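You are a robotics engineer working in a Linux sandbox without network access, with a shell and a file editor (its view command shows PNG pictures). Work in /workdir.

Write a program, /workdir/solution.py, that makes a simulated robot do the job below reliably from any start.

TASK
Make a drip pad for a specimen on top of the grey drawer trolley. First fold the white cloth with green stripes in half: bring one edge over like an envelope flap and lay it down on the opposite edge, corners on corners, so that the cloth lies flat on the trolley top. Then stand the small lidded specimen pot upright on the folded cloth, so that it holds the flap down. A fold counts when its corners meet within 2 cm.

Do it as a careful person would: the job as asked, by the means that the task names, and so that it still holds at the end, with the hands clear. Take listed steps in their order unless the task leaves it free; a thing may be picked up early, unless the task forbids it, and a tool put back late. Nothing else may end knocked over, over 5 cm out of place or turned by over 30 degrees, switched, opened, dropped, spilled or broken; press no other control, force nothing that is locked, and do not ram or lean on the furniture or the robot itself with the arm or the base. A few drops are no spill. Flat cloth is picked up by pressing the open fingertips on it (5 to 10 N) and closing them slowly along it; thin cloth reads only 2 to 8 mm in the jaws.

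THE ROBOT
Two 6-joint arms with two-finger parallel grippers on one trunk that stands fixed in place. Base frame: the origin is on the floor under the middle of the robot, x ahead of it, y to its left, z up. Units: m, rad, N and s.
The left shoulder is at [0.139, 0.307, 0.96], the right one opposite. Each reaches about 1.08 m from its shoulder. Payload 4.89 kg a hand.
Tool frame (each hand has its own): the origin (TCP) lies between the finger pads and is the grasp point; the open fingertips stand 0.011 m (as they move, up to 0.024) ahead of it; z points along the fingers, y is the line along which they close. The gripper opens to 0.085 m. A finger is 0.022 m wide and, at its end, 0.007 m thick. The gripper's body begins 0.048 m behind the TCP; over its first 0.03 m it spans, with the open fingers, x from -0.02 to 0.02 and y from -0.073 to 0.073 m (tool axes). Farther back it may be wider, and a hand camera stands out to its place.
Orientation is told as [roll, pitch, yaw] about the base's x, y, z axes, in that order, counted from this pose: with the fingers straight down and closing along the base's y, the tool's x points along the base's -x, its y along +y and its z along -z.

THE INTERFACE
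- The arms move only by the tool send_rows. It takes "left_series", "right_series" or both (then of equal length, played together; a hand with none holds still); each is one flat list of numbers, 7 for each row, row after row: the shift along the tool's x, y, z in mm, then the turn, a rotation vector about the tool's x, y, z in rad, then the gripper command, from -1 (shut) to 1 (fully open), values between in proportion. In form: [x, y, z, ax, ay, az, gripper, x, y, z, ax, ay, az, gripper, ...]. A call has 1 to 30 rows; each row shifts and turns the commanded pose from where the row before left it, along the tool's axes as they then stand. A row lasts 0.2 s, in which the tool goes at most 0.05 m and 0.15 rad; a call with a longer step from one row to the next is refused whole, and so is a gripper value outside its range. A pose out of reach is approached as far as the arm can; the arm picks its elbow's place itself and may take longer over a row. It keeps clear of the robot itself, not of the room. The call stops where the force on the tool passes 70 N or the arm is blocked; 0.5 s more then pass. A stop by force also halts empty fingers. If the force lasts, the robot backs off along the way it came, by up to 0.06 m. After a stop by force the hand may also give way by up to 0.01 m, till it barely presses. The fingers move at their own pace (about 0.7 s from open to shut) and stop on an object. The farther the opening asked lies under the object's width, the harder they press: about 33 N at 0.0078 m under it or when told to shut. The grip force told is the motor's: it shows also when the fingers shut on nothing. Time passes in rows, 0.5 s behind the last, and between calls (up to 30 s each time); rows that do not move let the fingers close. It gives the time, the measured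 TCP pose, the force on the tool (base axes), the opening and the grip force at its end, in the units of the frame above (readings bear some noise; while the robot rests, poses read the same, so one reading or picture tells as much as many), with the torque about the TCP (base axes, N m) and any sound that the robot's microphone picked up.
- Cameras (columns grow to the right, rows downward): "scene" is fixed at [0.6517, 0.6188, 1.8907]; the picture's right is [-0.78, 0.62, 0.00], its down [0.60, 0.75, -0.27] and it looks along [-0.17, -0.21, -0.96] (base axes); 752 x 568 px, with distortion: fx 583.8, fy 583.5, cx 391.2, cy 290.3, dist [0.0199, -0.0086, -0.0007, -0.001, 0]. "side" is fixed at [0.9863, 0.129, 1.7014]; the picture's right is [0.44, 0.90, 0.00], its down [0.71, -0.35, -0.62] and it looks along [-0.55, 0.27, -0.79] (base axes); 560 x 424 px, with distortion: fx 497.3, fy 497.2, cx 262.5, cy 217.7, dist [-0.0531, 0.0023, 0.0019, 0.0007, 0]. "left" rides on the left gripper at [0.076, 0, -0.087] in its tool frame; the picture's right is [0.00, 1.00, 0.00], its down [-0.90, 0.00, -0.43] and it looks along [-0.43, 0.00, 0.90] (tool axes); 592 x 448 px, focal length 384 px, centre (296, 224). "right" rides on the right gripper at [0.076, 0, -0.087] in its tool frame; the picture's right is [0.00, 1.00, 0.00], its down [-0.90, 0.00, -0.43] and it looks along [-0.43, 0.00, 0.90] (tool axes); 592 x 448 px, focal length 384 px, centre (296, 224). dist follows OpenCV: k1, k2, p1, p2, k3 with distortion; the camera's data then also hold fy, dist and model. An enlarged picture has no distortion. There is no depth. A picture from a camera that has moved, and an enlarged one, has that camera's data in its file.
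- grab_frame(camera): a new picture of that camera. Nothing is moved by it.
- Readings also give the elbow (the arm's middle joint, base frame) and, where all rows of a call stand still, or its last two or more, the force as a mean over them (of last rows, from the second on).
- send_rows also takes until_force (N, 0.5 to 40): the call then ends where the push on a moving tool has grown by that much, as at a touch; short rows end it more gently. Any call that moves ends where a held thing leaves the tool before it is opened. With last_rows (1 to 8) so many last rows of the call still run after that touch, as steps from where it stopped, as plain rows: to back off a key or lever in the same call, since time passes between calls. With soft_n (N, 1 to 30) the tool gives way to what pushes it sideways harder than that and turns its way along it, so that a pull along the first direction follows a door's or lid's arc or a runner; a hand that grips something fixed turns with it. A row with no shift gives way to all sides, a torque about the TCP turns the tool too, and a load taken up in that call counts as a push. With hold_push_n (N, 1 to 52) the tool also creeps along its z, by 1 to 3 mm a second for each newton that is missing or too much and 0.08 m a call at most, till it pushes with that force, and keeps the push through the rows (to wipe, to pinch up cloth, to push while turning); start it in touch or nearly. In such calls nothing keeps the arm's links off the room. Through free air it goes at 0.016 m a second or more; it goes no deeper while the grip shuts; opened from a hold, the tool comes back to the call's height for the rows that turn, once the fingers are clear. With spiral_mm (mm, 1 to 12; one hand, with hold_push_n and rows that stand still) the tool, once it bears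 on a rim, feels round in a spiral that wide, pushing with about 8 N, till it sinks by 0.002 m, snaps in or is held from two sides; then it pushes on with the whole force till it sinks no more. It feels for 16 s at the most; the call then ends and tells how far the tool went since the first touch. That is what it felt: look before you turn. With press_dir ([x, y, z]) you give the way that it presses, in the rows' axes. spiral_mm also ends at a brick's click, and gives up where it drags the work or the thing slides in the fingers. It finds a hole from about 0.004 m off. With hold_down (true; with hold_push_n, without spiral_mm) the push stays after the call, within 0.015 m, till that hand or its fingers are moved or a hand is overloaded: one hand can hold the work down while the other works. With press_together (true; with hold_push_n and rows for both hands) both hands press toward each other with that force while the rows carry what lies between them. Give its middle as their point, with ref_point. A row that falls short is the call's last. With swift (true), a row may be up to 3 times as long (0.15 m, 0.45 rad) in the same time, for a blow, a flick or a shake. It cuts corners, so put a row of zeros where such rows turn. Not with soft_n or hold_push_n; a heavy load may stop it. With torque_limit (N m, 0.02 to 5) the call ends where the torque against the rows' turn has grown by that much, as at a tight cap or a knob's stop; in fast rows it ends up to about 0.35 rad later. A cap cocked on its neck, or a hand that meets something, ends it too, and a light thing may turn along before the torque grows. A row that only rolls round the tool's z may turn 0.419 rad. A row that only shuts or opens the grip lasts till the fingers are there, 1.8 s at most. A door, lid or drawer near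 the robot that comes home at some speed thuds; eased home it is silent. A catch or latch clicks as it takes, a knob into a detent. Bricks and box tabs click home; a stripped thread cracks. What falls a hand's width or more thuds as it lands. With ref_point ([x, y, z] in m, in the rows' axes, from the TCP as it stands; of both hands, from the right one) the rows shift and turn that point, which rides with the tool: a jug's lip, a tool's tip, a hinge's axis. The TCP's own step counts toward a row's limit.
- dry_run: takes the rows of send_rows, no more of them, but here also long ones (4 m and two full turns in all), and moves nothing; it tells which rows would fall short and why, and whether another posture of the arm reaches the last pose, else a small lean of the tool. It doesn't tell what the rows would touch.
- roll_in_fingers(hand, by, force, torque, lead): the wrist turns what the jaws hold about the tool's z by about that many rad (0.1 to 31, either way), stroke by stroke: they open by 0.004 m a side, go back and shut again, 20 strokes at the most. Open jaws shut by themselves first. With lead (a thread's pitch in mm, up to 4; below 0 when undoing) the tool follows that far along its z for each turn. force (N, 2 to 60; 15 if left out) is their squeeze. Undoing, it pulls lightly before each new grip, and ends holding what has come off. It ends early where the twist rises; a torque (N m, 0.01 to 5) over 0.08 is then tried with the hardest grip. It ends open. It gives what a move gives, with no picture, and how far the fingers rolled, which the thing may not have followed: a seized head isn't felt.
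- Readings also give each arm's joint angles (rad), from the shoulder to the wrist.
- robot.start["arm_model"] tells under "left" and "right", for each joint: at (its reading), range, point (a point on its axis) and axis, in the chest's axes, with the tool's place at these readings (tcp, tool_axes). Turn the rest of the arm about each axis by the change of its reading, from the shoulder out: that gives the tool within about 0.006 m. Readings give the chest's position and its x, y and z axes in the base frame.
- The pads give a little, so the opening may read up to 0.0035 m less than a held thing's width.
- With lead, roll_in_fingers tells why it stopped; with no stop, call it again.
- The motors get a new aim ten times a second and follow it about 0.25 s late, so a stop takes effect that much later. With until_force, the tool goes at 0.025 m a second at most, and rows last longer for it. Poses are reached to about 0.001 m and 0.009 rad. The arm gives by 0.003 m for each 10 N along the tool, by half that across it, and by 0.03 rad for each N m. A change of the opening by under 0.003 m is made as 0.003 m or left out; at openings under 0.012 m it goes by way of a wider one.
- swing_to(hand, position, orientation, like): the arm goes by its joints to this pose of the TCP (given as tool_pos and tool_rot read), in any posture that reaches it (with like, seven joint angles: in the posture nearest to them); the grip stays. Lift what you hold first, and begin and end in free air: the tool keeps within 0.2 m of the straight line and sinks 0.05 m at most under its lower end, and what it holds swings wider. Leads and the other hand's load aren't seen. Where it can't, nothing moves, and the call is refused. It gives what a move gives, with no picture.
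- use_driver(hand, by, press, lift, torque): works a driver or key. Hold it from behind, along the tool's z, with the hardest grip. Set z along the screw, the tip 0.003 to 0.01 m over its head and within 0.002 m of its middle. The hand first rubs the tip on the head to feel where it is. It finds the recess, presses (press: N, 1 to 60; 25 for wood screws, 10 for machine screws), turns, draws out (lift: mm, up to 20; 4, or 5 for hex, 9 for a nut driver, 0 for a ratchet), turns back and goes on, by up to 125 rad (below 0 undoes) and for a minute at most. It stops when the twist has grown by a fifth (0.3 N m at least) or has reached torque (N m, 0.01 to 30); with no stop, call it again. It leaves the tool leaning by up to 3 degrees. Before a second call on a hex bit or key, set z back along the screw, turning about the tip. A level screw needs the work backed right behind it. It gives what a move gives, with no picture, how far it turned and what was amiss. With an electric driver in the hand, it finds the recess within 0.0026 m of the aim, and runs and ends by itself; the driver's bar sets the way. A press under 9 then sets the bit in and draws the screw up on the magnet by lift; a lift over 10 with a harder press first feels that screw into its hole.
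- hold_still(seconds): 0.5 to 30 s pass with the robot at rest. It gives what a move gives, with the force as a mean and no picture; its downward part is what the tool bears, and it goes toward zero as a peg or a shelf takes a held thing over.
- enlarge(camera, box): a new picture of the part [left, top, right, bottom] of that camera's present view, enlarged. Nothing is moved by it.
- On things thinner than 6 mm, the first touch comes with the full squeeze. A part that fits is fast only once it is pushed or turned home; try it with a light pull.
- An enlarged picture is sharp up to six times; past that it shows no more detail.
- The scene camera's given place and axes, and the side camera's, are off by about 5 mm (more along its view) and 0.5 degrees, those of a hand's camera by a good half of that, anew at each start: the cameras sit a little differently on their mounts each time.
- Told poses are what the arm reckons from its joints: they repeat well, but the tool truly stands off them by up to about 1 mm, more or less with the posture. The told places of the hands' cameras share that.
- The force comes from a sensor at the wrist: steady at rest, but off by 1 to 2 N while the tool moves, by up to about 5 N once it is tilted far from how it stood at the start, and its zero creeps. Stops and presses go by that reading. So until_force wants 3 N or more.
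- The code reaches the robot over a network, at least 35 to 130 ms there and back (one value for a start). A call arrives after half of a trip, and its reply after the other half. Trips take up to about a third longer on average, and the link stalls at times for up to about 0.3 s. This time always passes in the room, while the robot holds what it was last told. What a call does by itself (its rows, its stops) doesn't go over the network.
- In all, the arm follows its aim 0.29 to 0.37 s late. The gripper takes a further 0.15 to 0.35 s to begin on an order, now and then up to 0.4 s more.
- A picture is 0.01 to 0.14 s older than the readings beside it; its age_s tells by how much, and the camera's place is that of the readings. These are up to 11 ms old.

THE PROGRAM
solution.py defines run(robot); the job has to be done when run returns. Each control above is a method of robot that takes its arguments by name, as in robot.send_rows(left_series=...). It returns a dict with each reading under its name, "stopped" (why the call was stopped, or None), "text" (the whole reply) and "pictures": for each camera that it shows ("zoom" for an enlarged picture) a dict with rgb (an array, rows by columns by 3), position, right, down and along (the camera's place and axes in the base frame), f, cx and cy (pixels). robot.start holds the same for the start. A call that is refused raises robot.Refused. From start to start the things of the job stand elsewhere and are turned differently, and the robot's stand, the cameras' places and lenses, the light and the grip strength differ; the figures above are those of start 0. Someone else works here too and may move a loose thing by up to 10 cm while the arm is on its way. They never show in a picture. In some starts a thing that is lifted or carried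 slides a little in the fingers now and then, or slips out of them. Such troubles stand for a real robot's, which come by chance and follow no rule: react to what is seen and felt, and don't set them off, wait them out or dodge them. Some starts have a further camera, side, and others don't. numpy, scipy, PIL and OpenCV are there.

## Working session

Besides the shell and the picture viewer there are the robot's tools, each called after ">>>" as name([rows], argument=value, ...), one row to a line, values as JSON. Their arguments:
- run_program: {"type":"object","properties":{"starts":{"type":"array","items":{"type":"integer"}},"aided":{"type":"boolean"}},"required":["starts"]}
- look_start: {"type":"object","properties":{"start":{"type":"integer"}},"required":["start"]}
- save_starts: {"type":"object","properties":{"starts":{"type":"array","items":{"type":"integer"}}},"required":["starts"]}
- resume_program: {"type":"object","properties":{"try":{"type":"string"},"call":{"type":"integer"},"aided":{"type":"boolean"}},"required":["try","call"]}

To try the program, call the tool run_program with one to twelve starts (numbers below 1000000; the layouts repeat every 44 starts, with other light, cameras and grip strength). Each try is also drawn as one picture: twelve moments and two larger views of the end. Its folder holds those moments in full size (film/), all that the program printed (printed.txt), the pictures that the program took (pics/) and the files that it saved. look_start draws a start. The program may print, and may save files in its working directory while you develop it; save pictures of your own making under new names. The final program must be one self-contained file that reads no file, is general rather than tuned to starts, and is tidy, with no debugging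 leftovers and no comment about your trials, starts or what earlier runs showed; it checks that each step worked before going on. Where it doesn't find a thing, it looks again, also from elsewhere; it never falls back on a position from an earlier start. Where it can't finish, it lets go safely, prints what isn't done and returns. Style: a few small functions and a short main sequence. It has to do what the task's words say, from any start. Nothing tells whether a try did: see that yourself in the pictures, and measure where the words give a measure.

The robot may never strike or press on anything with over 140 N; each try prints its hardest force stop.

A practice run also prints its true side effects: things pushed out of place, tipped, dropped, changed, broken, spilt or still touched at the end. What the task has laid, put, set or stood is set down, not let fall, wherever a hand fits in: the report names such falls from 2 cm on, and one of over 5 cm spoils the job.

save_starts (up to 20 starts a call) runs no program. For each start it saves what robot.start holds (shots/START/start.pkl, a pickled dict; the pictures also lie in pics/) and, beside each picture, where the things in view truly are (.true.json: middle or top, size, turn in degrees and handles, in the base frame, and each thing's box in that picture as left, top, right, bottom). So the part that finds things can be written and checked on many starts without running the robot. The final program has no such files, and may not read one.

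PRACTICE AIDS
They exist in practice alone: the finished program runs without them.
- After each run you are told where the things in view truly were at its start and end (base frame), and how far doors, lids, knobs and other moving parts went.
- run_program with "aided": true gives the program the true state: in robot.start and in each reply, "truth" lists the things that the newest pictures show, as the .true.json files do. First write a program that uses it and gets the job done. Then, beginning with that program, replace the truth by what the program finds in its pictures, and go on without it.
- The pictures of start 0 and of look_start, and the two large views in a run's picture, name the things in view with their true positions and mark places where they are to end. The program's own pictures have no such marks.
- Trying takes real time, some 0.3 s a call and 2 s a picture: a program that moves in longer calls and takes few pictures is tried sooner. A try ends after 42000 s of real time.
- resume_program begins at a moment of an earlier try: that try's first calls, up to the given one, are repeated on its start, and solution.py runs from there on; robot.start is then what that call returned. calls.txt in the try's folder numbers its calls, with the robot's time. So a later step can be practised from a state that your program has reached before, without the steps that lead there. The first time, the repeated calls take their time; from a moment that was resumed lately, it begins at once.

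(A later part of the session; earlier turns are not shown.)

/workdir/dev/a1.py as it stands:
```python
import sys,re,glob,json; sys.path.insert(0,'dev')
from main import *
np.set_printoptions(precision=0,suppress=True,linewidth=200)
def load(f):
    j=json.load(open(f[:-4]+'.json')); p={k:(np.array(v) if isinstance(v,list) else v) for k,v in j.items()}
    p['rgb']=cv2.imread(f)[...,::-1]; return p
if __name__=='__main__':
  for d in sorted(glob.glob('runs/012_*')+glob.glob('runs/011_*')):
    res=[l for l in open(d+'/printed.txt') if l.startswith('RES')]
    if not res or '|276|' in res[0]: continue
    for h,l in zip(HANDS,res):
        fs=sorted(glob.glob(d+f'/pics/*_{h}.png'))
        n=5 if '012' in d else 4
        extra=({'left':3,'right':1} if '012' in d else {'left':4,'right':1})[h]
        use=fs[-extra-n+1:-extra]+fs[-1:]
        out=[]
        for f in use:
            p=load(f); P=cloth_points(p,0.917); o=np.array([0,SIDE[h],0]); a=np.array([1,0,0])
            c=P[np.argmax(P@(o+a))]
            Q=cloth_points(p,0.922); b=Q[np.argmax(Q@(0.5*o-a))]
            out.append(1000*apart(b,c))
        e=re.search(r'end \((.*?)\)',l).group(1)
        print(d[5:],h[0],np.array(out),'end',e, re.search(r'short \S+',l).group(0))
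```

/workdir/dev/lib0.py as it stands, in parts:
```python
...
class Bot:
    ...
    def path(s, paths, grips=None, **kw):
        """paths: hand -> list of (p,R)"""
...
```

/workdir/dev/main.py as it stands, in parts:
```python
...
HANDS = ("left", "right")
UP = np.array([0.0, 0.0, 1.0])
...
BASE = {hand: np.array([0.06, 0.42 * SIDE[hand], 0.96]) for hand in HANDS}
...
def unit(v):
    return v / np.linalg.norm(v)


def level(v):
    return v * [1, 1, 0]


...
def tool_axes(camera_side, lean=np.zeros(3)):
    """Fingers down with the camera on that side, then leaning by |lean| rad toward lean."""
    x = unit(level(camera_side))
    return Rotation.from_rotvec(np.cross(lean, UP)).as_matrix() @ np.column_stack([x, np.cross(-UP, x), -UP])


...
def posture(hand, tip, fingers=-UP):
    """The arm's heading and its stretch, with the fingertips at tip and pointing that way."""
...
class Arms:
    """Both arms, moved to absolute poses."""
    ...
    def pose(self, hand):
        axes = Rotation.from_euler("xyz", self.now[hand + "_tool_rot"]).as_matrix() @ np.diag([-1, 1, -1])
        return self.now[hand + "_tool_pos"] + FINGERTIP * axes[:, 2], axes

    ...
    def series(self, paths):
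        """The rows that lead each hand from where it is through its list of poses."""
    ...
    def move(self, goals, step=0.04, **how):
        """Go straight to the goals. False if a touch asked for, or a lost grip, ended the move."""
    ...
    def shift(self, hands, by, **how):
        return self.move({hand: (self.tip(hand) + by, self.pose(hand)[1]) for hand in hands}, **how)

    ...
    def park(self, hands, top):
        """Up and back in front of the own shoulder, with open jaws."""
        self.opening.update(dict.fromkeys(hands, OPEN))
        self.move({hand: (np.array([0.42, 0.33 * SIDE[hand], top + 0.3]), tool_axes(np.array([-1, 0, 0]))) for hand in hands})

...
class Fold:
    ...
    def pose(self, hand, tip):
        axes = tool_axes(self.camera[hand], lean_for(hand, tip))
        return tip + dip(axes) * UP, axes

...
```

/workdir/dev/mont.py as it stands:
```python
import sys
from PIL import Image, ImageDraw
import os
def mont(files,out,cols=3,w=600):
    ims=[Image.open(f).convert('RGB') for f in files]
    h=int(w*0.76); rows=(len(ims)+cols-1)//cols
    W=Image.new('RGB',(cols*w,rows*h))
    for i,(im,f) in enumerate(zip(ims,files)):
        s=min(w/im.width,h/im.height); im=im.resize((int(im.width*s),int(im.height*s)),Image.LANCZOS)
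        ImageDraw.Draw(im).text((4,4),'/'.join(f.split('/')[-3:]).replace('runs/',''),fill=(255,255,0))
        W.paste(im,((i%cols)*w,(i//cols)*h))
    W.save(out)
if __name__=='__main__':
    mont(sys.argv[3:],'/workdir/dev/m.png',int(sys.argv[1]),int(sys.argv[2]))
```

```bash
cd /workdir && cat > dev/x2.py <<'E'


def run(robot):
    np.set_printoptions(precision=3, suppress=True)
    arms = Arms(robot); arms.opening.update(left=0, right=0)
    edge = unit(np.array([-0.712, 0.703, 0]))
    def table():
        for tip in ([0.385, -0.59, 0.928], [0.37, -0.605, 0.928], [0.385, -0.59, 0.97]):
            tip = np.array(tip); away = unit(level(tip - BASE["left"]))
            for turn in (-0.5, -0.25, 0, 0.25, 0.5):
                d = Rotation.from_rotvec(turn * UP).apply(away); out = []
                for deg in (32, 38, 44, 50, 58):
                    axes = tool_axes(edge, np.radians(deg) * d)
                    t = robot.dry_run(**arms.series({"left": [(tip, axes)]}))["text"]
                    code = "ok " if "every row is in" in t else "ARM" if "other arm" in t[:200] else "far" if "reach" in t[:200] else t[:80]
                    out.append(f"{code}({posture('left', tip, axes[:, 2])[1]:.3f})")
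                print(tip, turn, *out)
    print(robot.start["left_joint angles"], robot.start["right_joint angles"], robot.start["left_elbow"], robot.start["right_elbow"])
    table()
    arms.shift(["right"], 0.1 * UP)
    arms.move({"right": (np.array([0.75, -0.55, 1.1]), arms.pose("right")[1])})
    print("right arm moved"); table()
E
cat dev/main.py dev/x2.py > solution.py
```

```text
(no output)
```

>>> resume_program(try="018_start18", call=35, aided=true)

```text
start 18: the program ran to its end; ended at 76 s after 152 calls; force stops 0; side effects: trolley cloth is still touched; picture: runs/019_start18/film.png
truly, at the start (base frame, m): cleaning cloth middle [0.477, -0.672, 0.916], its own corners [[0.472, -0.45, 0.917], [0.264, -0.67, 0.918], [0.48, -0.883, 0.917], [0.688, -0.663, 0.917]], 100% lying open; sample trolley top top [0.478, -0.671, 0.915], turned -135.0 degrees; urine pot middle [0.317, -0.829, 0.949], turned -45.0 degrees; top sample trolley drawer middle [0.402, -0.596, 0.783], slid to 0.0 (shut 0.0, open 0.355)
truly, at the end (base frame, m): cleaning cloth middle [0.529, -0.625, 0.918], its own corners [[0.367, -0.574, 0.926], [0.369, -0.567, 0.918], [0.584, -0.781, 0.917], [0.592, -0.769, 0.927]], 52% lying open; sample trolley top top [0.478, -0.671, 0.915], turned -135.0 degrees; urine pot middle [0.317, -0.829, 0.949], turned -45.0 degrees; top sample trolley drawer middle [0.402, -0.596, 0.783], slid to 0.0 (shut 0.0, open 0.355); second sample trolley drawer middle [0.402, -0.596, 0.619], slid to 0.0 (shut 0.0, open 0.355); sample trolley middle [0.453, -0.686, 0.536], turned -135.0 degrees
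truly, parts that move: top sample trolley drawer slides from 0 (shut) to 355 (open) mm: 0 at the start, 0 to 0 on the way, 0 at the end; second sample trolley drawer slides from 0 (shut) to 355 (open) mm: 0 at the start, 0 to 0 on the way, 0 at the end
89, 1.3531]
[ 0.385 -0.59   0.928] -0.5 far(0.853) far(0.834) ok (0.818) ok (0.805) ok (0.794)
[ 0.385 -0.59   0.928] -0.25 far(0.841) ok (0.820) ok (0.803) ok (0.789) ok (0.777)
[ 0.385 -0.59   0.928] 0 far(0.837) ok (0.816) ARM(0.799) ARM(0.785) ok (0.772)
[ 0.385 -0.59   0.928] 0.25 far(0.842) ARM(0.822) ARM(0.806) ARM(0.792) ARM(0.781)
[ 0.385 -0.59   0.928] 0.5 far(0.855) ARM(0.838) ARM(0.823) ARM(0.812) ARM(0.803)
[ 0.37  -0.605  0.928] -0.5 far(0.863) far(0.844) far(0.828) ok (0.815) ok (0.804)
[ 0.37  -0.605  0.928] -0.25 far(0.851) far(0.830) ok (0.813) ok (0.799) ok (0.787)
[ 0.37  -0.605  0.928] 0 far(0.847) far(0.826) ARM(0.809) ARM(0.794) ARM(0.782)
[ 0.37  -0.605  0.928] 0.25 far(0.852) ARM(0.832) ARM(0.816) ARM(0.802) ARM(0.791)
[ 0.37  -0.605  0.928] 0.5 far(0.865) ARM(0.848) ARM(0.833) ARM(0.822) ARM(0.812)
[ 0.385 -0.59   0.97 ] -0.5 far(0.862) far(0.842) far(0.824) ok (0.810) ok (0.797)
[ 0.385 -0.59   0.97 ] -0.25 far(0.849) far(0.828) ok (0.809) ok (0.794) ok (0.779)
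[ 0.385 -0.59   0.97 ] 0 far(0.845) far(0.824) ok (0.805) ARM(0.789) ARM(0.774)
[ 0.385 -0.59   0.97 ] 0.25 far(0.850) far(0.829) ARM(0.812) ARM(0.797) ARM(0.783)
[ 0.385 -0.59   0.97 ] 0.5 far(0.864) far(0.845) ARM(0.829) ARM(0.816) ARM(0.805)
right arm moved
[ 0.385 -0.59   0.928] -0.5 far(0.853) far(0.834) ok (0.818) ok (0.805) ok (0.794)
[ 0.385 -0.59   0.928] -0.25 far(0.841) ok (0.820) ok (0.803) ok (0.789) ok (0.777)
[ 0.385 -0.59   0.928] 0 far(0.837) ok (0.816) ok (0.799) ok (0.785) ok (0.772)
[ 0.385 -0.59   0.928] 0.25 far(0.842) far(0.822) ok (0.806) ok (0.792) ok (0.781)
[ 0.385 -0.59   0.928] 0.5 far(0.855) far(0.838) far(0.823) ARM(0.812) ARM(0.803)
[ 0.37  -0.605  0.928] -0.5 far(0.863) far(0.844) far(0.828) ok (0.815) ok (0.804)
[ 0.37  -0.605  0.928] -0.25 far(0.851) far(0.830) ok (0.813) ok (0.799) ok (0.787)
[ 0.37  -0.605  0.928] 0 far(0.847) far(0.826) ok (0.809) ok (0.794) ok (0.782)
[ 0.37  -0.605  0.928] 0.25 far(0.852) far(0.832) ok (0.816) ARM(0.802) ok (0.791)
[ 0.37  -0.605  0.928] 0.5 far(0.865) far(0.848) far(0.833) ARM(0.822) ARM(0.812)
[ 0.385 -0.59   0.97 ] -0.5 far(0.862) far(0.842) far(0.824) ok (0.810) ok (0.797)
[ 0.385 -0.59   0.97 ] -0.25 far(0.849) far(0.828) ok (0.809) ok (0.794) ok (0.779)
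[ 0.385 -0.59   0.97 ] 0 far(0.845) far(0.824) ok (0.805) ok (0.789) ok (0.774)
[ 0.385 -0.59   0.97 ] 0.25 far(0.850) far(0.829) ARM(0.812) ARM(0.797) ARM(0.783)
[ 0.385 -0.59   0.97 ] 0.5 far(0.864) far(0.845) ARM(0.829) ARM(0.816) ARM(0.805)
```

```bash
cd /workdir && grep -v "corner_near\|pinch_spot" runs/018_start23/log.txt | cut -c1-190 | sed -n '/> lay_flap/,$p' | grep -v "TRUE cloth"; grep " t=" runs/016_start6/log.txt | sed -n 8,24p | cut -c1-170
```

```text
  > lay_flap
    #16 t=31.9  L [0.732 0.007 1.046] ln8 F[ 1. -0.  0.] w2.5 el1.30 R [ 0.74  -0.272  1.046] ln0 F[-1. -1.  0.] w1.9 el1.34
    #17 t=33.9  L [0.798 0.008 1.017] ln16 F[ 0. -2.  1.] w2.5 el1.28 R [ 0.804 -0.272  1.016] ln0 F[-1. -0.  0.] w1.9 el1.30
    #18 grab_frame {'camera': 'left'}
    #19 grab_frame {'camera': 'right'}
    #20 t=36.1  L [0.847 0.009 1.   ] ln23 F[-0. -1.  2.] w2.5 el1.27 R [ 0.859 -0.27   0.998] ln8 F[-0. -0.  0.] w1.9 el1.28
    #21 grab_frame {'camera': 'left'}
    #22 grab_frame {'camera': 'right'}
    #23 t=38.2  L [0.887 0.009 0.97 ] ln25 F[ 1. -1.  1.] w2.5 el1.24 R [ 0.897 -0.27   0.969] ln13 F[-0.  0. -0.] w1.9 el1.27
    #24 grab_frame {'camera': 'left'}
    #25 grab_frame {'camera': 'right'}
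    #26 t=39.9  L [0.903 0.011 0.945] ln25 F[ 1. -2.  2.] w2.5 el1.22 R [ 0.912 -0.269  0.942] ln14 F[-0.  0. -0.] w1.9 el1.25
    #27 grab_frame {'camera': 'left'}
    #28 grab_frame {'camera': 'right'}
    #29 t=41.6  L [0.911 0.01  0.932] ln26 F[ 1. -1.  2.] w2.5 el1.21 R [ 0.92  -0.269  0.931] ln15 F[-0. -1. -0.] w1.9 el1.25
    #30 t=43.0  L [0.911 0.01  0.932] ln26 F[ 1. -1.  2.] w16.4 el1.21 R [ 0.92  -0.269  0.931] ln15 F[-0. -1. -0.] w16.1 el1.25
    #31 t=44.3  L [0.933 0.012 0.94 ] ln27 F[ 0. -1.  2.] w16.4 el1.19 R [ 0.94  -0.269  0.939] ln20 F[-0. -1. -1.] w16.1 el1.25
    #32 t=45.8  L [0.932 0.012 0.97 ] ln27 F[ 1. -0.  1.] w16.4 el1.20 R [ 0.94  -0.269  0.968] ln22 F[-1. -0. -1.] w16.1 el1.26
  < lay_flap  = None
  > smooth_flap
    #33 t=47.1  L [0.892 0.01  0.959] ln25 F[ 0. -1.  2.] w0.0 el1.23 R [ 0.9   -0.27   0.957] ln13 F[ 0. -0. -1.] w0.0 el1.26
    #34 t=48.4  L [0.897 0.011 0.931] ln25 F[ 0. -1.  2.] w0.0 el1.22 R [ 0.905 -0.269  0.93 ] ln12 F[ 0. -0. -0.] w0.0 el1.25
    #35 t=49.9  L [0.917 0.012 0.925] ln26 F[ 1. -2.  2.] w0.0 el1.20 R [ 0.925 -0.269  0.923] ln16 F[-0.  0. -0.] w0.0 el1.24
    #36 t=51.8  L [0.95  0.012 0.923] ln28 F[ 1. -2.  1.] w0.0 el1.17 R [ 0.959 -0.268  0.922] ln23 F[-1.  0. -1.] w0.0 el1.23
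    #37 t=52.8  L [0.95  0.012 0.96 ] ln29 F[ 1. -1.  1.] w0.0 el1.18 R [ 0.958 -0.268  0.958] ln24 F[ 0. -0. -1.] w0.0 el1.24
  < smooth_flap  = None
  > check_fold
    #38 t=54.7  L [0.792 0.008 1.016] ln15 F[ 1. -0.  0.] w85.3 el1.29 R [ 0.8   -0.272  1.015] ln0 F[-1. -0. -0.] w85.3 el1.30
    #39 grab_frame {'camera': 'left'}
    #40 grab_frame {'camera': 'right'}
  < check_fold  = [ 0.869 -0.13   0.917]
< fold_cloth  = [ 0.869 -0.13   0.917]
> stand_pot
  > find_pot
    #41 grab_frame {'camera': 'scene'}
    < pot_in (0.9173) = [0.934 0.096 0.917]
  < find_pot  = [0.934 0.096 0.917]
  > move_pot
    #42 t=58.7  R [ 0.42  -0.33   1.218] ln0 F[-1.  0. -1.] w85.3 el1.37
    #43 t=59.5  L [0.792 0.008 1.047] ln15 F[ 1. -1.  1.] w85.3 el1.29
    > grip_pot
      #44 t=61.8  L [0.912 0.111 1.033] ln27 F[ 0. -2.  1.] w85.3 el1.26
      #45 grab_frame {'camera': 'left'}
            TRUE pot [0.869, 0.085, 0.949] tilt 0 
      < pot_in (0.9173) = [0.876 0.086 0.917]
      #46 t=63.2  L [0.853 0.102 1.034] ln26 F[ 1. -2.  2.] w85.3 el1.30
      #47 grab_frame {'camera': 'left'}
            TRUE pot [0.861, 0.083, 0.949] tilt 0 
      < pot_in (0.9173) = [0.862 0.084 0.917]
      #48 t=64.1  L [0.84  0.099 1.032] ln27 F[ 1. -1.  2.] w85.3 el1.31
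      #49 grab_frame {'camera': 'left'}
      < pot_in (0.9173) = [0.861 0.084 0.917]
      #50 t=68.3 until_force=5 L [0.87  0.078 0.958] ln26 F[ 1. -1.  3.] w85.3 el1.27
      #51 t=70.7  L [0.869 0.078 0.958] ln26 F[ 1. -1.  5.] w57.3 el1.27
    < grip_pot  = True
    #52 t=72.1  L [0.869 0.078 0.982] ln26 F[ 1. -1.  0.] w57.3 el1.28
    #53 t=76.4  L [ 0.879 -0.135  0.982] ln26 F[ 1. -1.  1.] w57.3 el1.15
    #54 t=78.8 until_force=3 L [ 0.879 -0.135  0.964] ln26 F[ 1. -1.  2.] w57.3 el1.15 STOP stopped in row 9 (left hand): the force on the tool changed by as much
    #55 t=80.2  L [ 0.879 -0.135  0.964] ln26 F[ 1. -0.  2.] w85.3 el1.15
    #56 t=82.3  L [ 0.844 -0.111  1.049] ln26 F[ 1. -1.  1.] w85.3 el1.22
  < move_pot  = left
  #57 grab_frame {'camera': 'left'}
        TRUE pot [0.871, -0.128, 0.951] tilt 0 
  < pot_in (0.9173) = [ 0.873 -0.13   0.917]
< stand_pot  = None
#58 t=86.5  L [0.418 0.328 1.218] ln0 F[ 0. -1.  1.] w85.3 el1.37 R [ 0.421 -0.33   1.216] ln0 F[-1. -0.  0.] w85.3 el1.37
#59 grab_frame {'camera': 'scene'}
    #15 t=28.7  L [0.778 0.168 0.953] ln0 F[ 0. -0. -1.] w2.4 el1.29 R [ 0.786 -0.113  0.953] ln0 F[ 0.  1. -0.] w2.0 el1.27
    #16 t=30.7  L [0.707 0.165 1.042] ln0 F[ 1. -1. -1.] w2.4 el1.34 R [ 0.715 -0.115  1.042] ln0 F[ 0.  1. -0.] w2.0 el1.32
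    #17 t=32.7  L [0.773 0.166 1.015] ln0 F[-1. -1.  0.] w2.4 el1.30 R [ 0.779 -0.115  1.016] ln4 F[-0.  1.  1.] w2.0 el1.30
    #20 t=35.3  L [0.829 0.166 0.997] ln7 F[ 0. -1. -0.] w2.4 el1.28 R [ 0.837 -0.114  0.996] ln12 F[-0.  1.  1.] w2.0 el1.28
    #23 t=37.8  L [0.866 0.167 0.967] ln12 F[ 0. -1. -0.] w2.4 el1.27 R [ 0.876 -0.114  0.967] ln17 F[-0.  1.  1.] w2.0 el1.26
    #26 t=39.9  L [0.883 0.167 0.942] ln14 F[ 0. -2.  0.] w2.4 el1.25 R [ 0.892 -0.113  0.943] ln19 F[-0.  1.  1.] w2.0 el1.25
    #29 t=41.8  L [0.892 0.168 0.93 ] ln15 F[ 0. -1. -0.] w2.4 el1.25 R [ 0.899 -0.113  0.93 ] ln19 F[-0.  1.  1.] w2.0 el1.24
    #30 t=43.1  L [0.892 0.168 0.93 ] ln15 F[ 0. -0. -0.] w15.6 el1.25 R [ 0.899 -0.113  0.929] ln19 F[-0.  0.  1.] w16.0 el1.24
    #31 t=44.4  L [0.912 0.168 0.938] ln19 F[-0.  0. -1.] w15.6 el1.25 R [ 0.92  -0.113  0.939] ln23 F[-0.  0.  1.] w16.0 el1.24
    #32 t=46.0  L [0.912 0.168 0.967] ln21 F[-0. -0. -1.] w15.6 el1.26 R [ 0.92  -0.112  0.967] ln24 F[0. 0. 0.] w16.0 el1.24
    #33 t=47.4  L [0.873 0.168 0.957] ln13 F[ 0.  0. -0.] w0.0 el1.26 R [ 0.88  -0.114  0.957] ln18 F[ 0. -0.  1.] w0.0 el1.26
    #34 t=48.7  L [0.877 0.168 0.929] ln12 F[ 0. -0. -0.] w0.0 el1.25 R [ 0.884 -0.114  0.93 ] ln16 F[0. 0. 1.] w0.0 el1.25
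    #35 t=50.3  L [0.898 0.169 0.923] ln15 F[-0.  0. -0.] w0.0 el1.24 R [ 0.905 -0.113  0.922] ln20 F[-1.  0.  1.] w0.0 el1.23
    #36 t=52.2  L [0.93 0.17 0.92] ln22 F[-0. -0. -0.] w0.0 el1.23 R [ 0.938 -0.113  0.922] ln25 F[-0.  0.  1.] w0.0 el1.22
    #37 t=53.4  L [0.93  0.17  0.958] ln24 F[-0.  0. -1.] w0.0 el1.25 R [ 0.938 -0.113  0.957] ln25 F[0. 0. 0.] w0.0 el1.23
    #38 t=55.3  L [0.775 0.166 1.015] ln0 F[ 0. -0. -1.] w85.2 el1.30 R [ 0.781 -0.116  1.014] ln4 F[0. 0. 0.] w85.2 el1.30
    #42 t=60.2  L [0.422 0.331 1.218] ln0 F[ 0. -0. -0.] w85.2 el1.37
```

```bash
cd /workdir && cat > dev/x2.py <<'E'


def run(robot):
    np.set_printoptions(precision=4, suppress=True)
    arms = Arms(robot); h = "right"; arms.opening[h] = 0
    arms.park(["left"], 0.917)
    side = np.array([1., 0, 0])
    arms.move({h: (np.array([0.66, 0.12, 1.08]), tool_axes(np.array([0, -1., 0])))})
    arms.move({h: (np.array([0.66, 0.12, 1.08]), tool_axes(side))})
    for x, lean in (0.667, [0, 0, 0]), (0.667, [0, 0.4, 0]), (0.655, [-0.17, 0.36, 0]):
        axes = tool_axes(side, np.array(lean, float))
        arms.move({h: (np.array([x, 0.12, 0.93]), axes)})
        arms.move({h: (np.array([x, 0.12, 0.86]), axes)}, step=0.005, until_force=3) and arms.shift([h], -0.07 * UP, step=0.004, until_force=3)
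        tip, axes = arms.pose(h); cam = tip + axes @ [0.076, 0, -0.111]
        print(lean, "tip", tip, "camera", cam, arms.now[h + "_ft_force"], arms.now[h + "_ft_torque"])
        arms.move({h: (np.array([x, 0.12, 0.95]), axes)})
E
cat dev/main.py dev/x2.py > solution.py
```

```text
(no output)
```

>>> resume_program(try="016_start6", call=3, aided=true)

```text
start 6: the program ran to its end; ended at 28 s after 12 calls; force stops 0; side effects: none; picture: runs/020_start6/film.png
truly, at the start (base frame, m): cleaning cloth middle [0.921, 0.024, 0.916], its own corners [[0.76, 0.177, 0.917], [0.769, -0.125, 0.918], [1.072, -0.123, 0.917], [1.064, 0.179, 0.917]], 100% lying open; sample trolley top top [0.92, 0.025, 0.915], turned -90.0 degrees; urine pot middle [0.918, -0.2, 0.949], turned 0.0 degrees
truly, at the end (base frame, m): cleaning cloth middle [0.921, 0.024, 0.916], its own corners [[0.76, 0.177, 0.917], [0.769, -0.125, 0.918], [1.072, -0.123, 0.917], [1.064, 0.179, 0.917]], 100% lying open; sample trolley top top [0.92, 0.025, 0.915], turned -90.0 degrees; urine pot middle [0.918, -0.2, 0.949], turned 0.0 degrees; top sample trolley drawer middle [0.814, 0.025, 0.783], slid to 0.0 (shut 0.0, open 0.355); second sample trolley drawer middle [0.814, 0.025, 0.619], slid to 0.0 (shut 0.0, open 0.355)
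truly, parts that move: top sample trolley drawer slides from 0 (shut) to 355 (open) mm: 0 at the start, 0 to 0 on the way, 0 at the end; second sample trolley drawer slides from 0 (shut) to 355 (open) mm: 0 at the start, 0 to 0 on the way, 0 at the end
[0, 0, 0] tip [0.6671 0.1202 0.9151] camera [0.7429 0.1195 1.0263] [-0.2, -0.2, 1.6] [0.01, 0.03, 0.0]
[0, 0.4, 0] tip [0.6674 0.1198 0.9166] camera [0.743  0.077  1.0193] [0.6, 0.6, 1.3] [-0.09, 0.04, 0.05]
[-0.17, 0.36, 0] tip [0.6551 0.1199 0.8669] camera [0.7478 0.083  0.9571] [0.3, 0.5, -0.1] [-0.03, 0.04, 0.06]
```

```bash
cd /workdir && sed -i 's/(0.667, \[0, 0, 0\]), (0.667, \[0, 0.4, 0\]), (0.655, \[-0.17, 0.36, 0\])/(0.612, [0, 0, 0]), (0.612, [0, 0.4, 0]), (0.6, [-0.17, 0.36, 0])/; s/\[0.66, 0.12, 1.08\]/[0.62, 0.12, 1.08]/g' dev/x2.py && sed -i 's/^        arms.move({h: (np.array(\[x, 0.12, 0.95\]), axes)})/        arms.look("scene"); arms.look("side")\n&/' dev/x2.py && cat dev/main.py dev/x2.py > solution.py
```

```text
(no output)
```

>>> resume_program(try="016_start6", call=3, aided=true)

```text
start 6: the program ran to its end; ended at 44 s after 21 calls; force stops 0; side effects: none; picture: runs/021_start6/film.png
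truly, at the start (base frame, m): cleaning cloth middle [0.921, 0.024, 0.916], its own corners [[0.76, 0.177, 0.917], [0.769, -0.125, 0.918], [1.072, -0.123, 0.917], [1.064, 0.179, 0.917]], 100% lying open; sample trolley top top [0.92, 0.025, 0.915], turned -90.0 degrees; urine pot middle [0.918, -0.2, 0.949], turned 0.0 degrees
truly, at the end (base frame, m): cleaning cloth middle [0.921, 0.024, 0.916], its own corners [[0.76, 0.177, 0.917], [0.769, -0.125, 0.918], [1.072, -0.123, 0.917], [1.064, 0.179, 0.917]], 100% lying open; sample trolley top top [0.92, 0.025, 0.915], turned -90.0 degrees; urine pot middle [0.918, -0.2, 0.949], turned 0.0 degrees; top sample trolley drawer middle [0.814, 0.025, 0.783], slid to 0.0 (shut 0.0, open 0.355); second sample trolley drawer middle [0.814, 0.025, 0.619], slid to 0.0 (shut 0.0, open 0.355)
truly, parts that move: top sample trolley drawer slides from 0 (shut) to 355 (open) mm: 0 at the start, 0 to 0 on the way, 0 at the end; second sample trolley drawer slides from 0 (shut) to 355 (open) mm: 0 at the start, 0 to 0 on the way, 0 at the end
[0, 0, 0] tip [0.6118 0.1201 0.8078] camera [0.6873 0.1207 0.9191] [-0.8, 0.3, 1.7] [-0.01, -0.18, 0.04]
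[0, 0.4, 0] tip [0.612 0.121 0.821] camera [0.6878 0.0781 0.9235] [0.0, 0.3, 1.4] [-0.08, -0.04, 0.05]
[-0.17, 0.36, 0] tip [0.6007 0.1195 0.8345] camera [0.6936 0.0829 0.9246] [0.2, 0.3, 0.1] [-0.01, 0.02, 0.06]
```

```bash
cd /workdir && cat > dev/f1.py <<'E'
import sys,re,glob,json,numpy as np
def vec(s): return np.array([float(x) for x in s.split()])
for d in sorted(sum([glob.glob(f'/workdir/runs/{p}_*') for p in sys.argv[1:]],[])):
    t=open(d+'/log.txt').read()
    if '> lay_flap' not in t: continue
    part=t[t.index('> lay_flap'):]; part=part[:part.find('< lay_flap')] if '< lay_flap' in part else part
    ac=vec(re.findall(r'across \[(.*?)\]',t)[-1]); ed=np.array([-ac[1],ac[0],0])
    out={'l':[],'r':[]}; K=None
    for l in part.split('\n'):
        if 'TRUE cloth' in l: K=np.array(json.loads(re.search(r'(\[\[.*\]\])',l).group(1)))
        if 'grab_frame' in l: h=l.split("'")[3][0]
        if 'corner_near' in l:
            r=l.split('= ')[-1]
            if r=='None': out[h].append('   none '); continue
            p=vec(r.strip('[]')); low=K[np.argsort(K[:,2])[:2]]; c=low[np.argmin(np.linalg.norm(low-p,axis=1))]
            out[h].append('%4.0f%4.0f'%(1000*(p-c)@ac,1000*(p-c)@ed))
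    print(d.split('/')[-1].ljust(12),'L',' |'.join(out['l']),'   R',' |'.join(out['r']))
E
python3 dev/f1.py 014 015 016 018
```

```text
Traceback (most recent call last):
  File "/workdir/dev/f1.py", line 7, in <module>
    ac=vec(re.findall(r'across \[(.*?)\]',t)[-1]); ed=np.array([-ac[1],ac[0],0])
           ~~~~~~~~~~~~~~~~~~~~~~~~~~~~~~~~~^^^^
IndexError: list index out of range
```

```bash
cd /workdir && python3 dev/f1.py 015 016 018
```

```text
015_start0   L   -1   1 |   1   1 |   0   0 |   none     R    4  -1 |   1  -0 |   1  -1 |   1  -1
015_start15  L   -2   2 |  -3   3 |  -1   3 |  -2   4    R    2   1 |   2  -0 |   2   2 |   1   1
015_start18  L   -2   1 |  -1   0 |  -2  -2 |  -2  -1    R   -6  -2 |  -4  -2 |  -1  -3 |  -1  -4
015_start23  L   -0  -2 |   1  -4 |   1  -3 |   1  -3    R    3  -0 |   1  -0 |   1  -0 |  -0  -1
015_start24  L   -1   4 |   0   4 |   1   5 |   1   6    R    8   1 |   6  -0 |   5   1 |   4  -0
015_start25  L   -0   3 |  -0   3 |  -0   3 |   1   4    R    3   1 |   2   2 |   1   1 |  -0   1
015_start29  L   -3  -1 |  -3  -1 |  -4  -1 |  -5   0    R    0   0 |   0   1 |  -1   0 |  -1   0
015_start37  L    4  -1 |   4  -1 |   4  -1 |   2   1    R   -1  -3 |  -2  -2 |  -1  -2 |  -1  -2
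015_start42  L   -1  -1 |  -1  -1 |  -4  -1 |  -3   0    R    1   1 |   1   2 |  -1   1 |  -1   3
015_start43  L   -1   1 |  -1   0 |  -1   1 |   0   1    R   -4  -3 |  -3  -3 |  -1  -3 |  -1  -3
016_start17  L   -4   2 |  -1   1 |   0   2 |   0   2    R   -2  -2 |  -3  -1 |  -3  -1 |  -3  -1
016_start18  L   -1  -0 |  -1  -0 |  -1  -1 |  -1   1    R   -5  -2 |  -3  -1 |  -1  -3 |   1  -4
016_start23  L   -0  -3 |   1  -3 |  -0  -3 |   1  -3    R    3  -0 |   2  -0 |   1  -0 |  -0  -1
016_start6   L    1   3 |   0   2 |   0   3 |   1   2    R    1  -1 |   1  -1 |   1  -1 |  -0  -1
018_start0   L   -1  -2 |  -1  -2 |   0  -3 |  -1  -2    R    4   0 |   1   0 |   1   0 |   2   2
018_start18  L    1   3 |   1   3 |   1   2 |   1   4    R   -3   0 |  -2   1 |  -1   0 |   0   0
018_start23  L    1  -3 |   1  -3 |   1  -4 |   1  -4    R    3  -1 |   1  -1 |  -0  -1 |  -0  -1
018_start62  L    9  -1 |   8   1 |   7   1 |   7   4    R   -1  -4 |  -1  -4 |  -1  -4 | -17  13
018_start67  L    3  -6 |   4  -6 |   2  -6 |   2  -6    R   -1   1 |  -3   1 |  -3   2 |  -4   1
```

```bash
cd /workdir && f(){ ls runs/$1/pics/*_$2.png | grep -v 000_ | sed -n $3p; }; python3 dev/mont.py 4 440 $(f 018_start62 left 1) $(f 018_start62 right 2) $(f 018_start62 left 2) $(f 018_start62 right 7) $(f 015_start24 left 2) $(f 015_start24 right 1) $(f 015_start29 right 1) $(f 016_start6 left 2)
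```

```text
(no output)
```

View /workdir/dev/m.png

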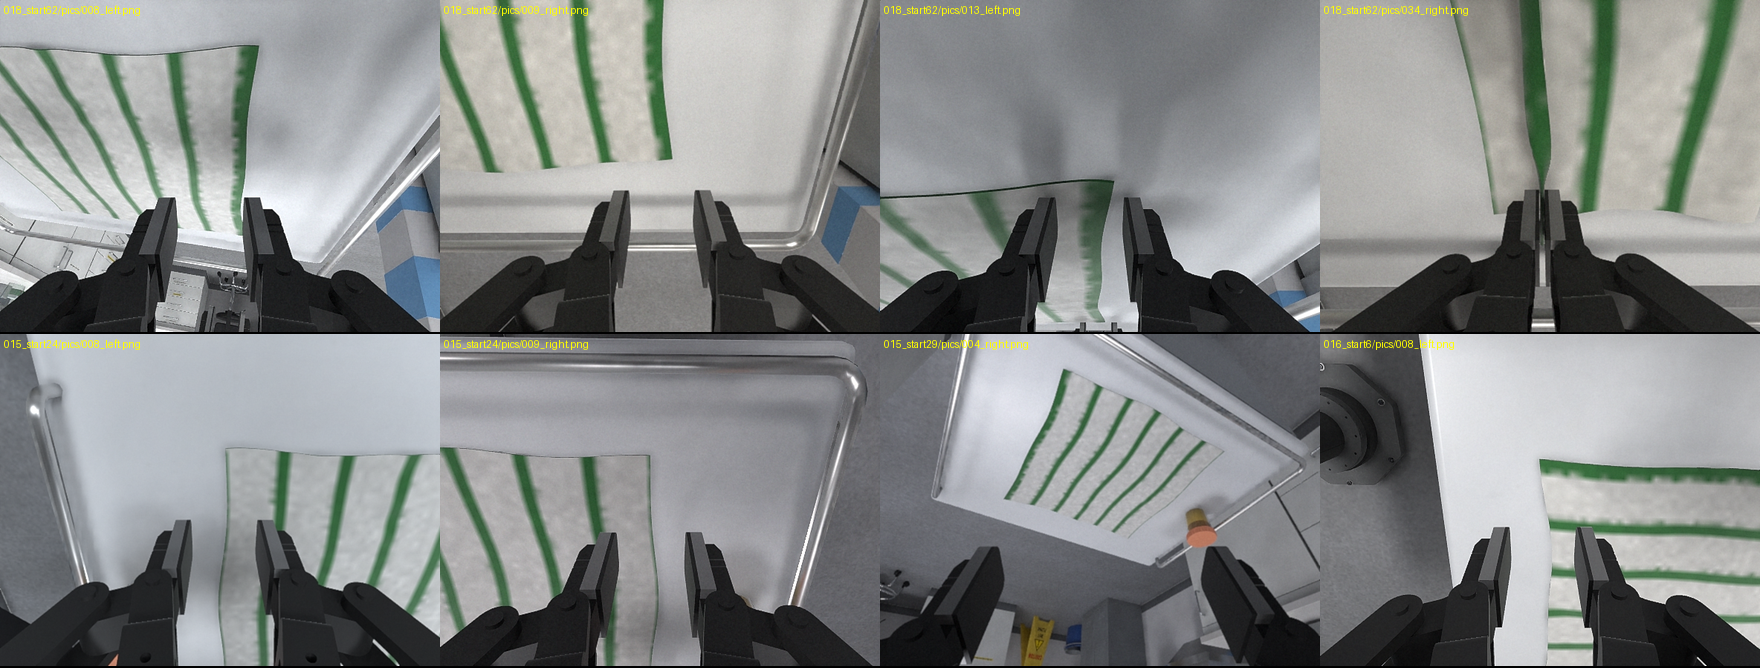

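```bash
cd /workdir && cat > dev/c1.py <<'E'
import sys; sys.path.insert(0,'dev')
from a1 import *
def mount_error(pic):
    row = int(pic["cy"])
    edges = np.diff(np.log(cv2.GaussianBlur(np.float32(pic["rgb"][row + 65:row + 95]).mean(axis=2), (0, 0), 1.5) + 8), axis=1)
    mirror = -sum(np.convolve(line, line) for line in edges)
    offsets = (np.arange(len(mirror)) + 1) / 2 - pic["cx"]
    return -offsets[np.argmax(np.where(abs(offsets) < 45, mirror, 0))] * 0.11 / pic["f"]
def vec(s): return np.array([float(x) for x in s.split()])
for d in sorted(sum([glob.glob(f'/workdir/runs/{p}_*') for p in sys.argv[1:]],[])):
    t=open(d+'/log.txt').read()
    if '> lay_flap' not in t: continue
    ac=vec(re.findall(r'across \[(.*?)\]',t)[-1])
    for h in HANDS:
        fs=sorted(glob.glob(d+f'/pics/*_{h}.png')); P=[load(f) for f in fs]
        e=np.array([1000*mount_error(p) for p in P]); sg=np.sign(P[4]['right']@ac)
        print(d.split('/')[-1].ljust(12),h[0],'predicted e %5.1f'%(-sg*np.median(e)),' '.join('%.1f'%x for x in e[:16]))
E
python3 dev/c1.py 015 016 018
```

```text
015_start0   l predicted e   1.3 -1.1 -1.3 -1.1 -1.3 -1.1 -1.1 -1.1 -1.1 -1.3 -1.3 -1.3 -1.3 -1.3
015_start0   r predicted e   0.1 -0.0 -0.0 -0.1 -0.1 -0.1 -0.1 -0.0 -0.0
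015_start15  l predicted e  -0.9 1.0 1.0 0.9 0.9 0.7 0.9 0.7 0.9 1.0
015_start15  r predicted e   0.7 0.7 0.9 0.9 0.7 0.7 0.7 0.7 0.7 0.7 0.7 0.7 0.7 0.7 0.7 0.7
015_start18  l predicted e  -0.6 -0.7 -0.6 -0.6 -0.6 -0.6 -0.6 -0.6
015_start18  r predicted e   1.9 1.9 1.9 1.9 1.9 1.9 1.9 2.0 1.9
015_start23  l predicted e   0.1 -0.1 -0.3 -0.1 -0.1 -0.1 -0.1 -0.1
015_start23  r predicted e  -0.4 -0.4 -0.4 -0.4 -0.4 -0.4 -0.4 -0.4 -0.4
015_start24  l predicted e   1.7 -1.7 -1.7 -1.9 -1.9 -1.7 -1.9 -1.9 -1.7 -1.7 -1.7 -1.7 -1.7
015_start24  r predicted e   4.0 4.0 4.0 4.2 4.0 4.0 4.0 4.0 4.0
015_start25  l predicted e   0.1 -0.1 -0.1 -0.3 -0.3 -0.4 -0.3 -0.3 -0.3 -0.1 -0.1 -0.1 -0.1 -0.1 -0.1
015_start25  r predicted e   0.3 0.3 0.3 0.3 0.3 0.3 0.3 0.3 0.3
015_start29  l predicted e  -3.3 3.4 3.4 3.4 3.2 3.3 3.3 3.2 3.3 3.3 3.2 3.2
015_start29  r predicted e  -1.1 -1.1 -1.0 -1.1 -1.1 -1.1 -1.1 -1.1 -1.1 -1.0 -1.0 -1.0
015_start37  l predicted e   1.6 -1.6 -1.4 -1.4 -1.6 -1.6 -1.6 -1.6 -1.6 -1.4 -1.4 -1.4
015_start37  r predicted e   0.3 0.4 0.3 0.3 0.3 0.3 0.3 0.4 0.4
015_start42  l predicted e  -2.6 2.6 2.6 2.6 2.6 2.6 2.6 2.6 -3.2 2.6 2.6 2.6 2.4 2.6 2.4
015_start42  r predicted e  -2.7 -2.6 -2.7 -2.7 -2.7 -2.7 -2.7 -2.7 -2.6
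015_start43  l predicted e  -0.1 0.1 0.1 0.3 0.3 0.4 0.4 0.4 0.4 -0.0 0.1 0.1 0.1 0.1 0.1 0.1
015_start43  r predicted e  -0.4 -0.4 -0.4 -0.4 -0.4 -0.4 -0.4 -0.4 -0.4
016_start17  l predicted e  -0.3 0.3 0.3 0.3 0.3 0.3 0.3 0.3 0.3 0.4
016_start17  r predicted e  -1.9 -1.9 -1.9 -1.9 -2.0 -2.0 -2.0 -2.0 -1.9 -1.9 -1.9 -1.9
016_start18  l predicted e  -0.6 -0.7 -0.6 -0.6 -0.6 -0.6 -0.6 -0.6 -0.6 -0.6 -0.6 -0.6 -0.6 -0.6 -0.6 -0.6 -0.7
016_start18  r predicted e   1.9 1.9 1.9 1.9 1.9 1.9 1.9 1.9 1.9 1.9 1.9 1.9 1.9 1.9 1.9 2.0 2.0
016_start23  l predicted e   0.3 -0.1 -0.3 -0.1 -0.3 -0.3 -0.3 -0.4 -0.1 -0.3 -0.3 -0.3 -0.3 -0.3
016_start23  r predicted e  -0.4 -0.4 -0.4 -0.4 -0.4 -0.4 -0.4 -0.4 -0.4 -0.4
016_start6   l predicted e   1.1 -1.1 -1.1 -1.0 -1.1 -1.1 -1.1 -1.1 -1.1 -1.0
016_start6   r predicted e   0.1 0.1 0.1 0.1 0.1 0.1 0.1 0.1 0.1 0.1 0.1 0.1
018_start0   l predicted e   1.3 -1.1 -1.3 -1.1 -1.1 -1.3 -1.1 -1.3 -1.3 -1.1 -1.3 -1.3 -1.3 -1.1
018_start0   r predicted e   0.0 -0.0 -0.0 -0.0 -0.1 -0.0 -0.1 -0.1 -0.0
018_start18  l predicted e  -0.6 -0.7 -0.6 -0.6 -0.6 -0.6 -0.6 -0.6
018_start18  r predicted e   1.9 1.9 1.9 1.9 1.9 1.9 1.9 1.9 1.9
018_start23  l predicted e   0.3 -0.1 -0.3 -0.1 -0.3 -0.3 -0.3 -0.3 -0.1 -0.3 -0.3 -0.3 -0.3
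018_start23  r predicted e  -0.4 -0.4 -0.4 -0.4 -0.4 -0.4 -0.4 -0.4 -0.4 -0.4
018_start62  l predicted e   4.4 4.7 4.7 4.6 4.4 4.3 4.4 4.4
018_start62  r predicted e  -0.9 -0.9 -0.9 -0.9 -0.9 -0.9 -0.9 -0.9 -0.9
018_start67  l predicted e   1.3 -1.3 -1.1 -1.3 -1.3 -1.0 -1.3 -1.3 -1.1 -1.3 -1.3 -1.3 -1.1
018_start67  r predicted e  -4.6 -4.6 -4.6 -4.7 -4.7 -4.7 -4.6 -4.6 -4.6 -4.6 -4.6
```

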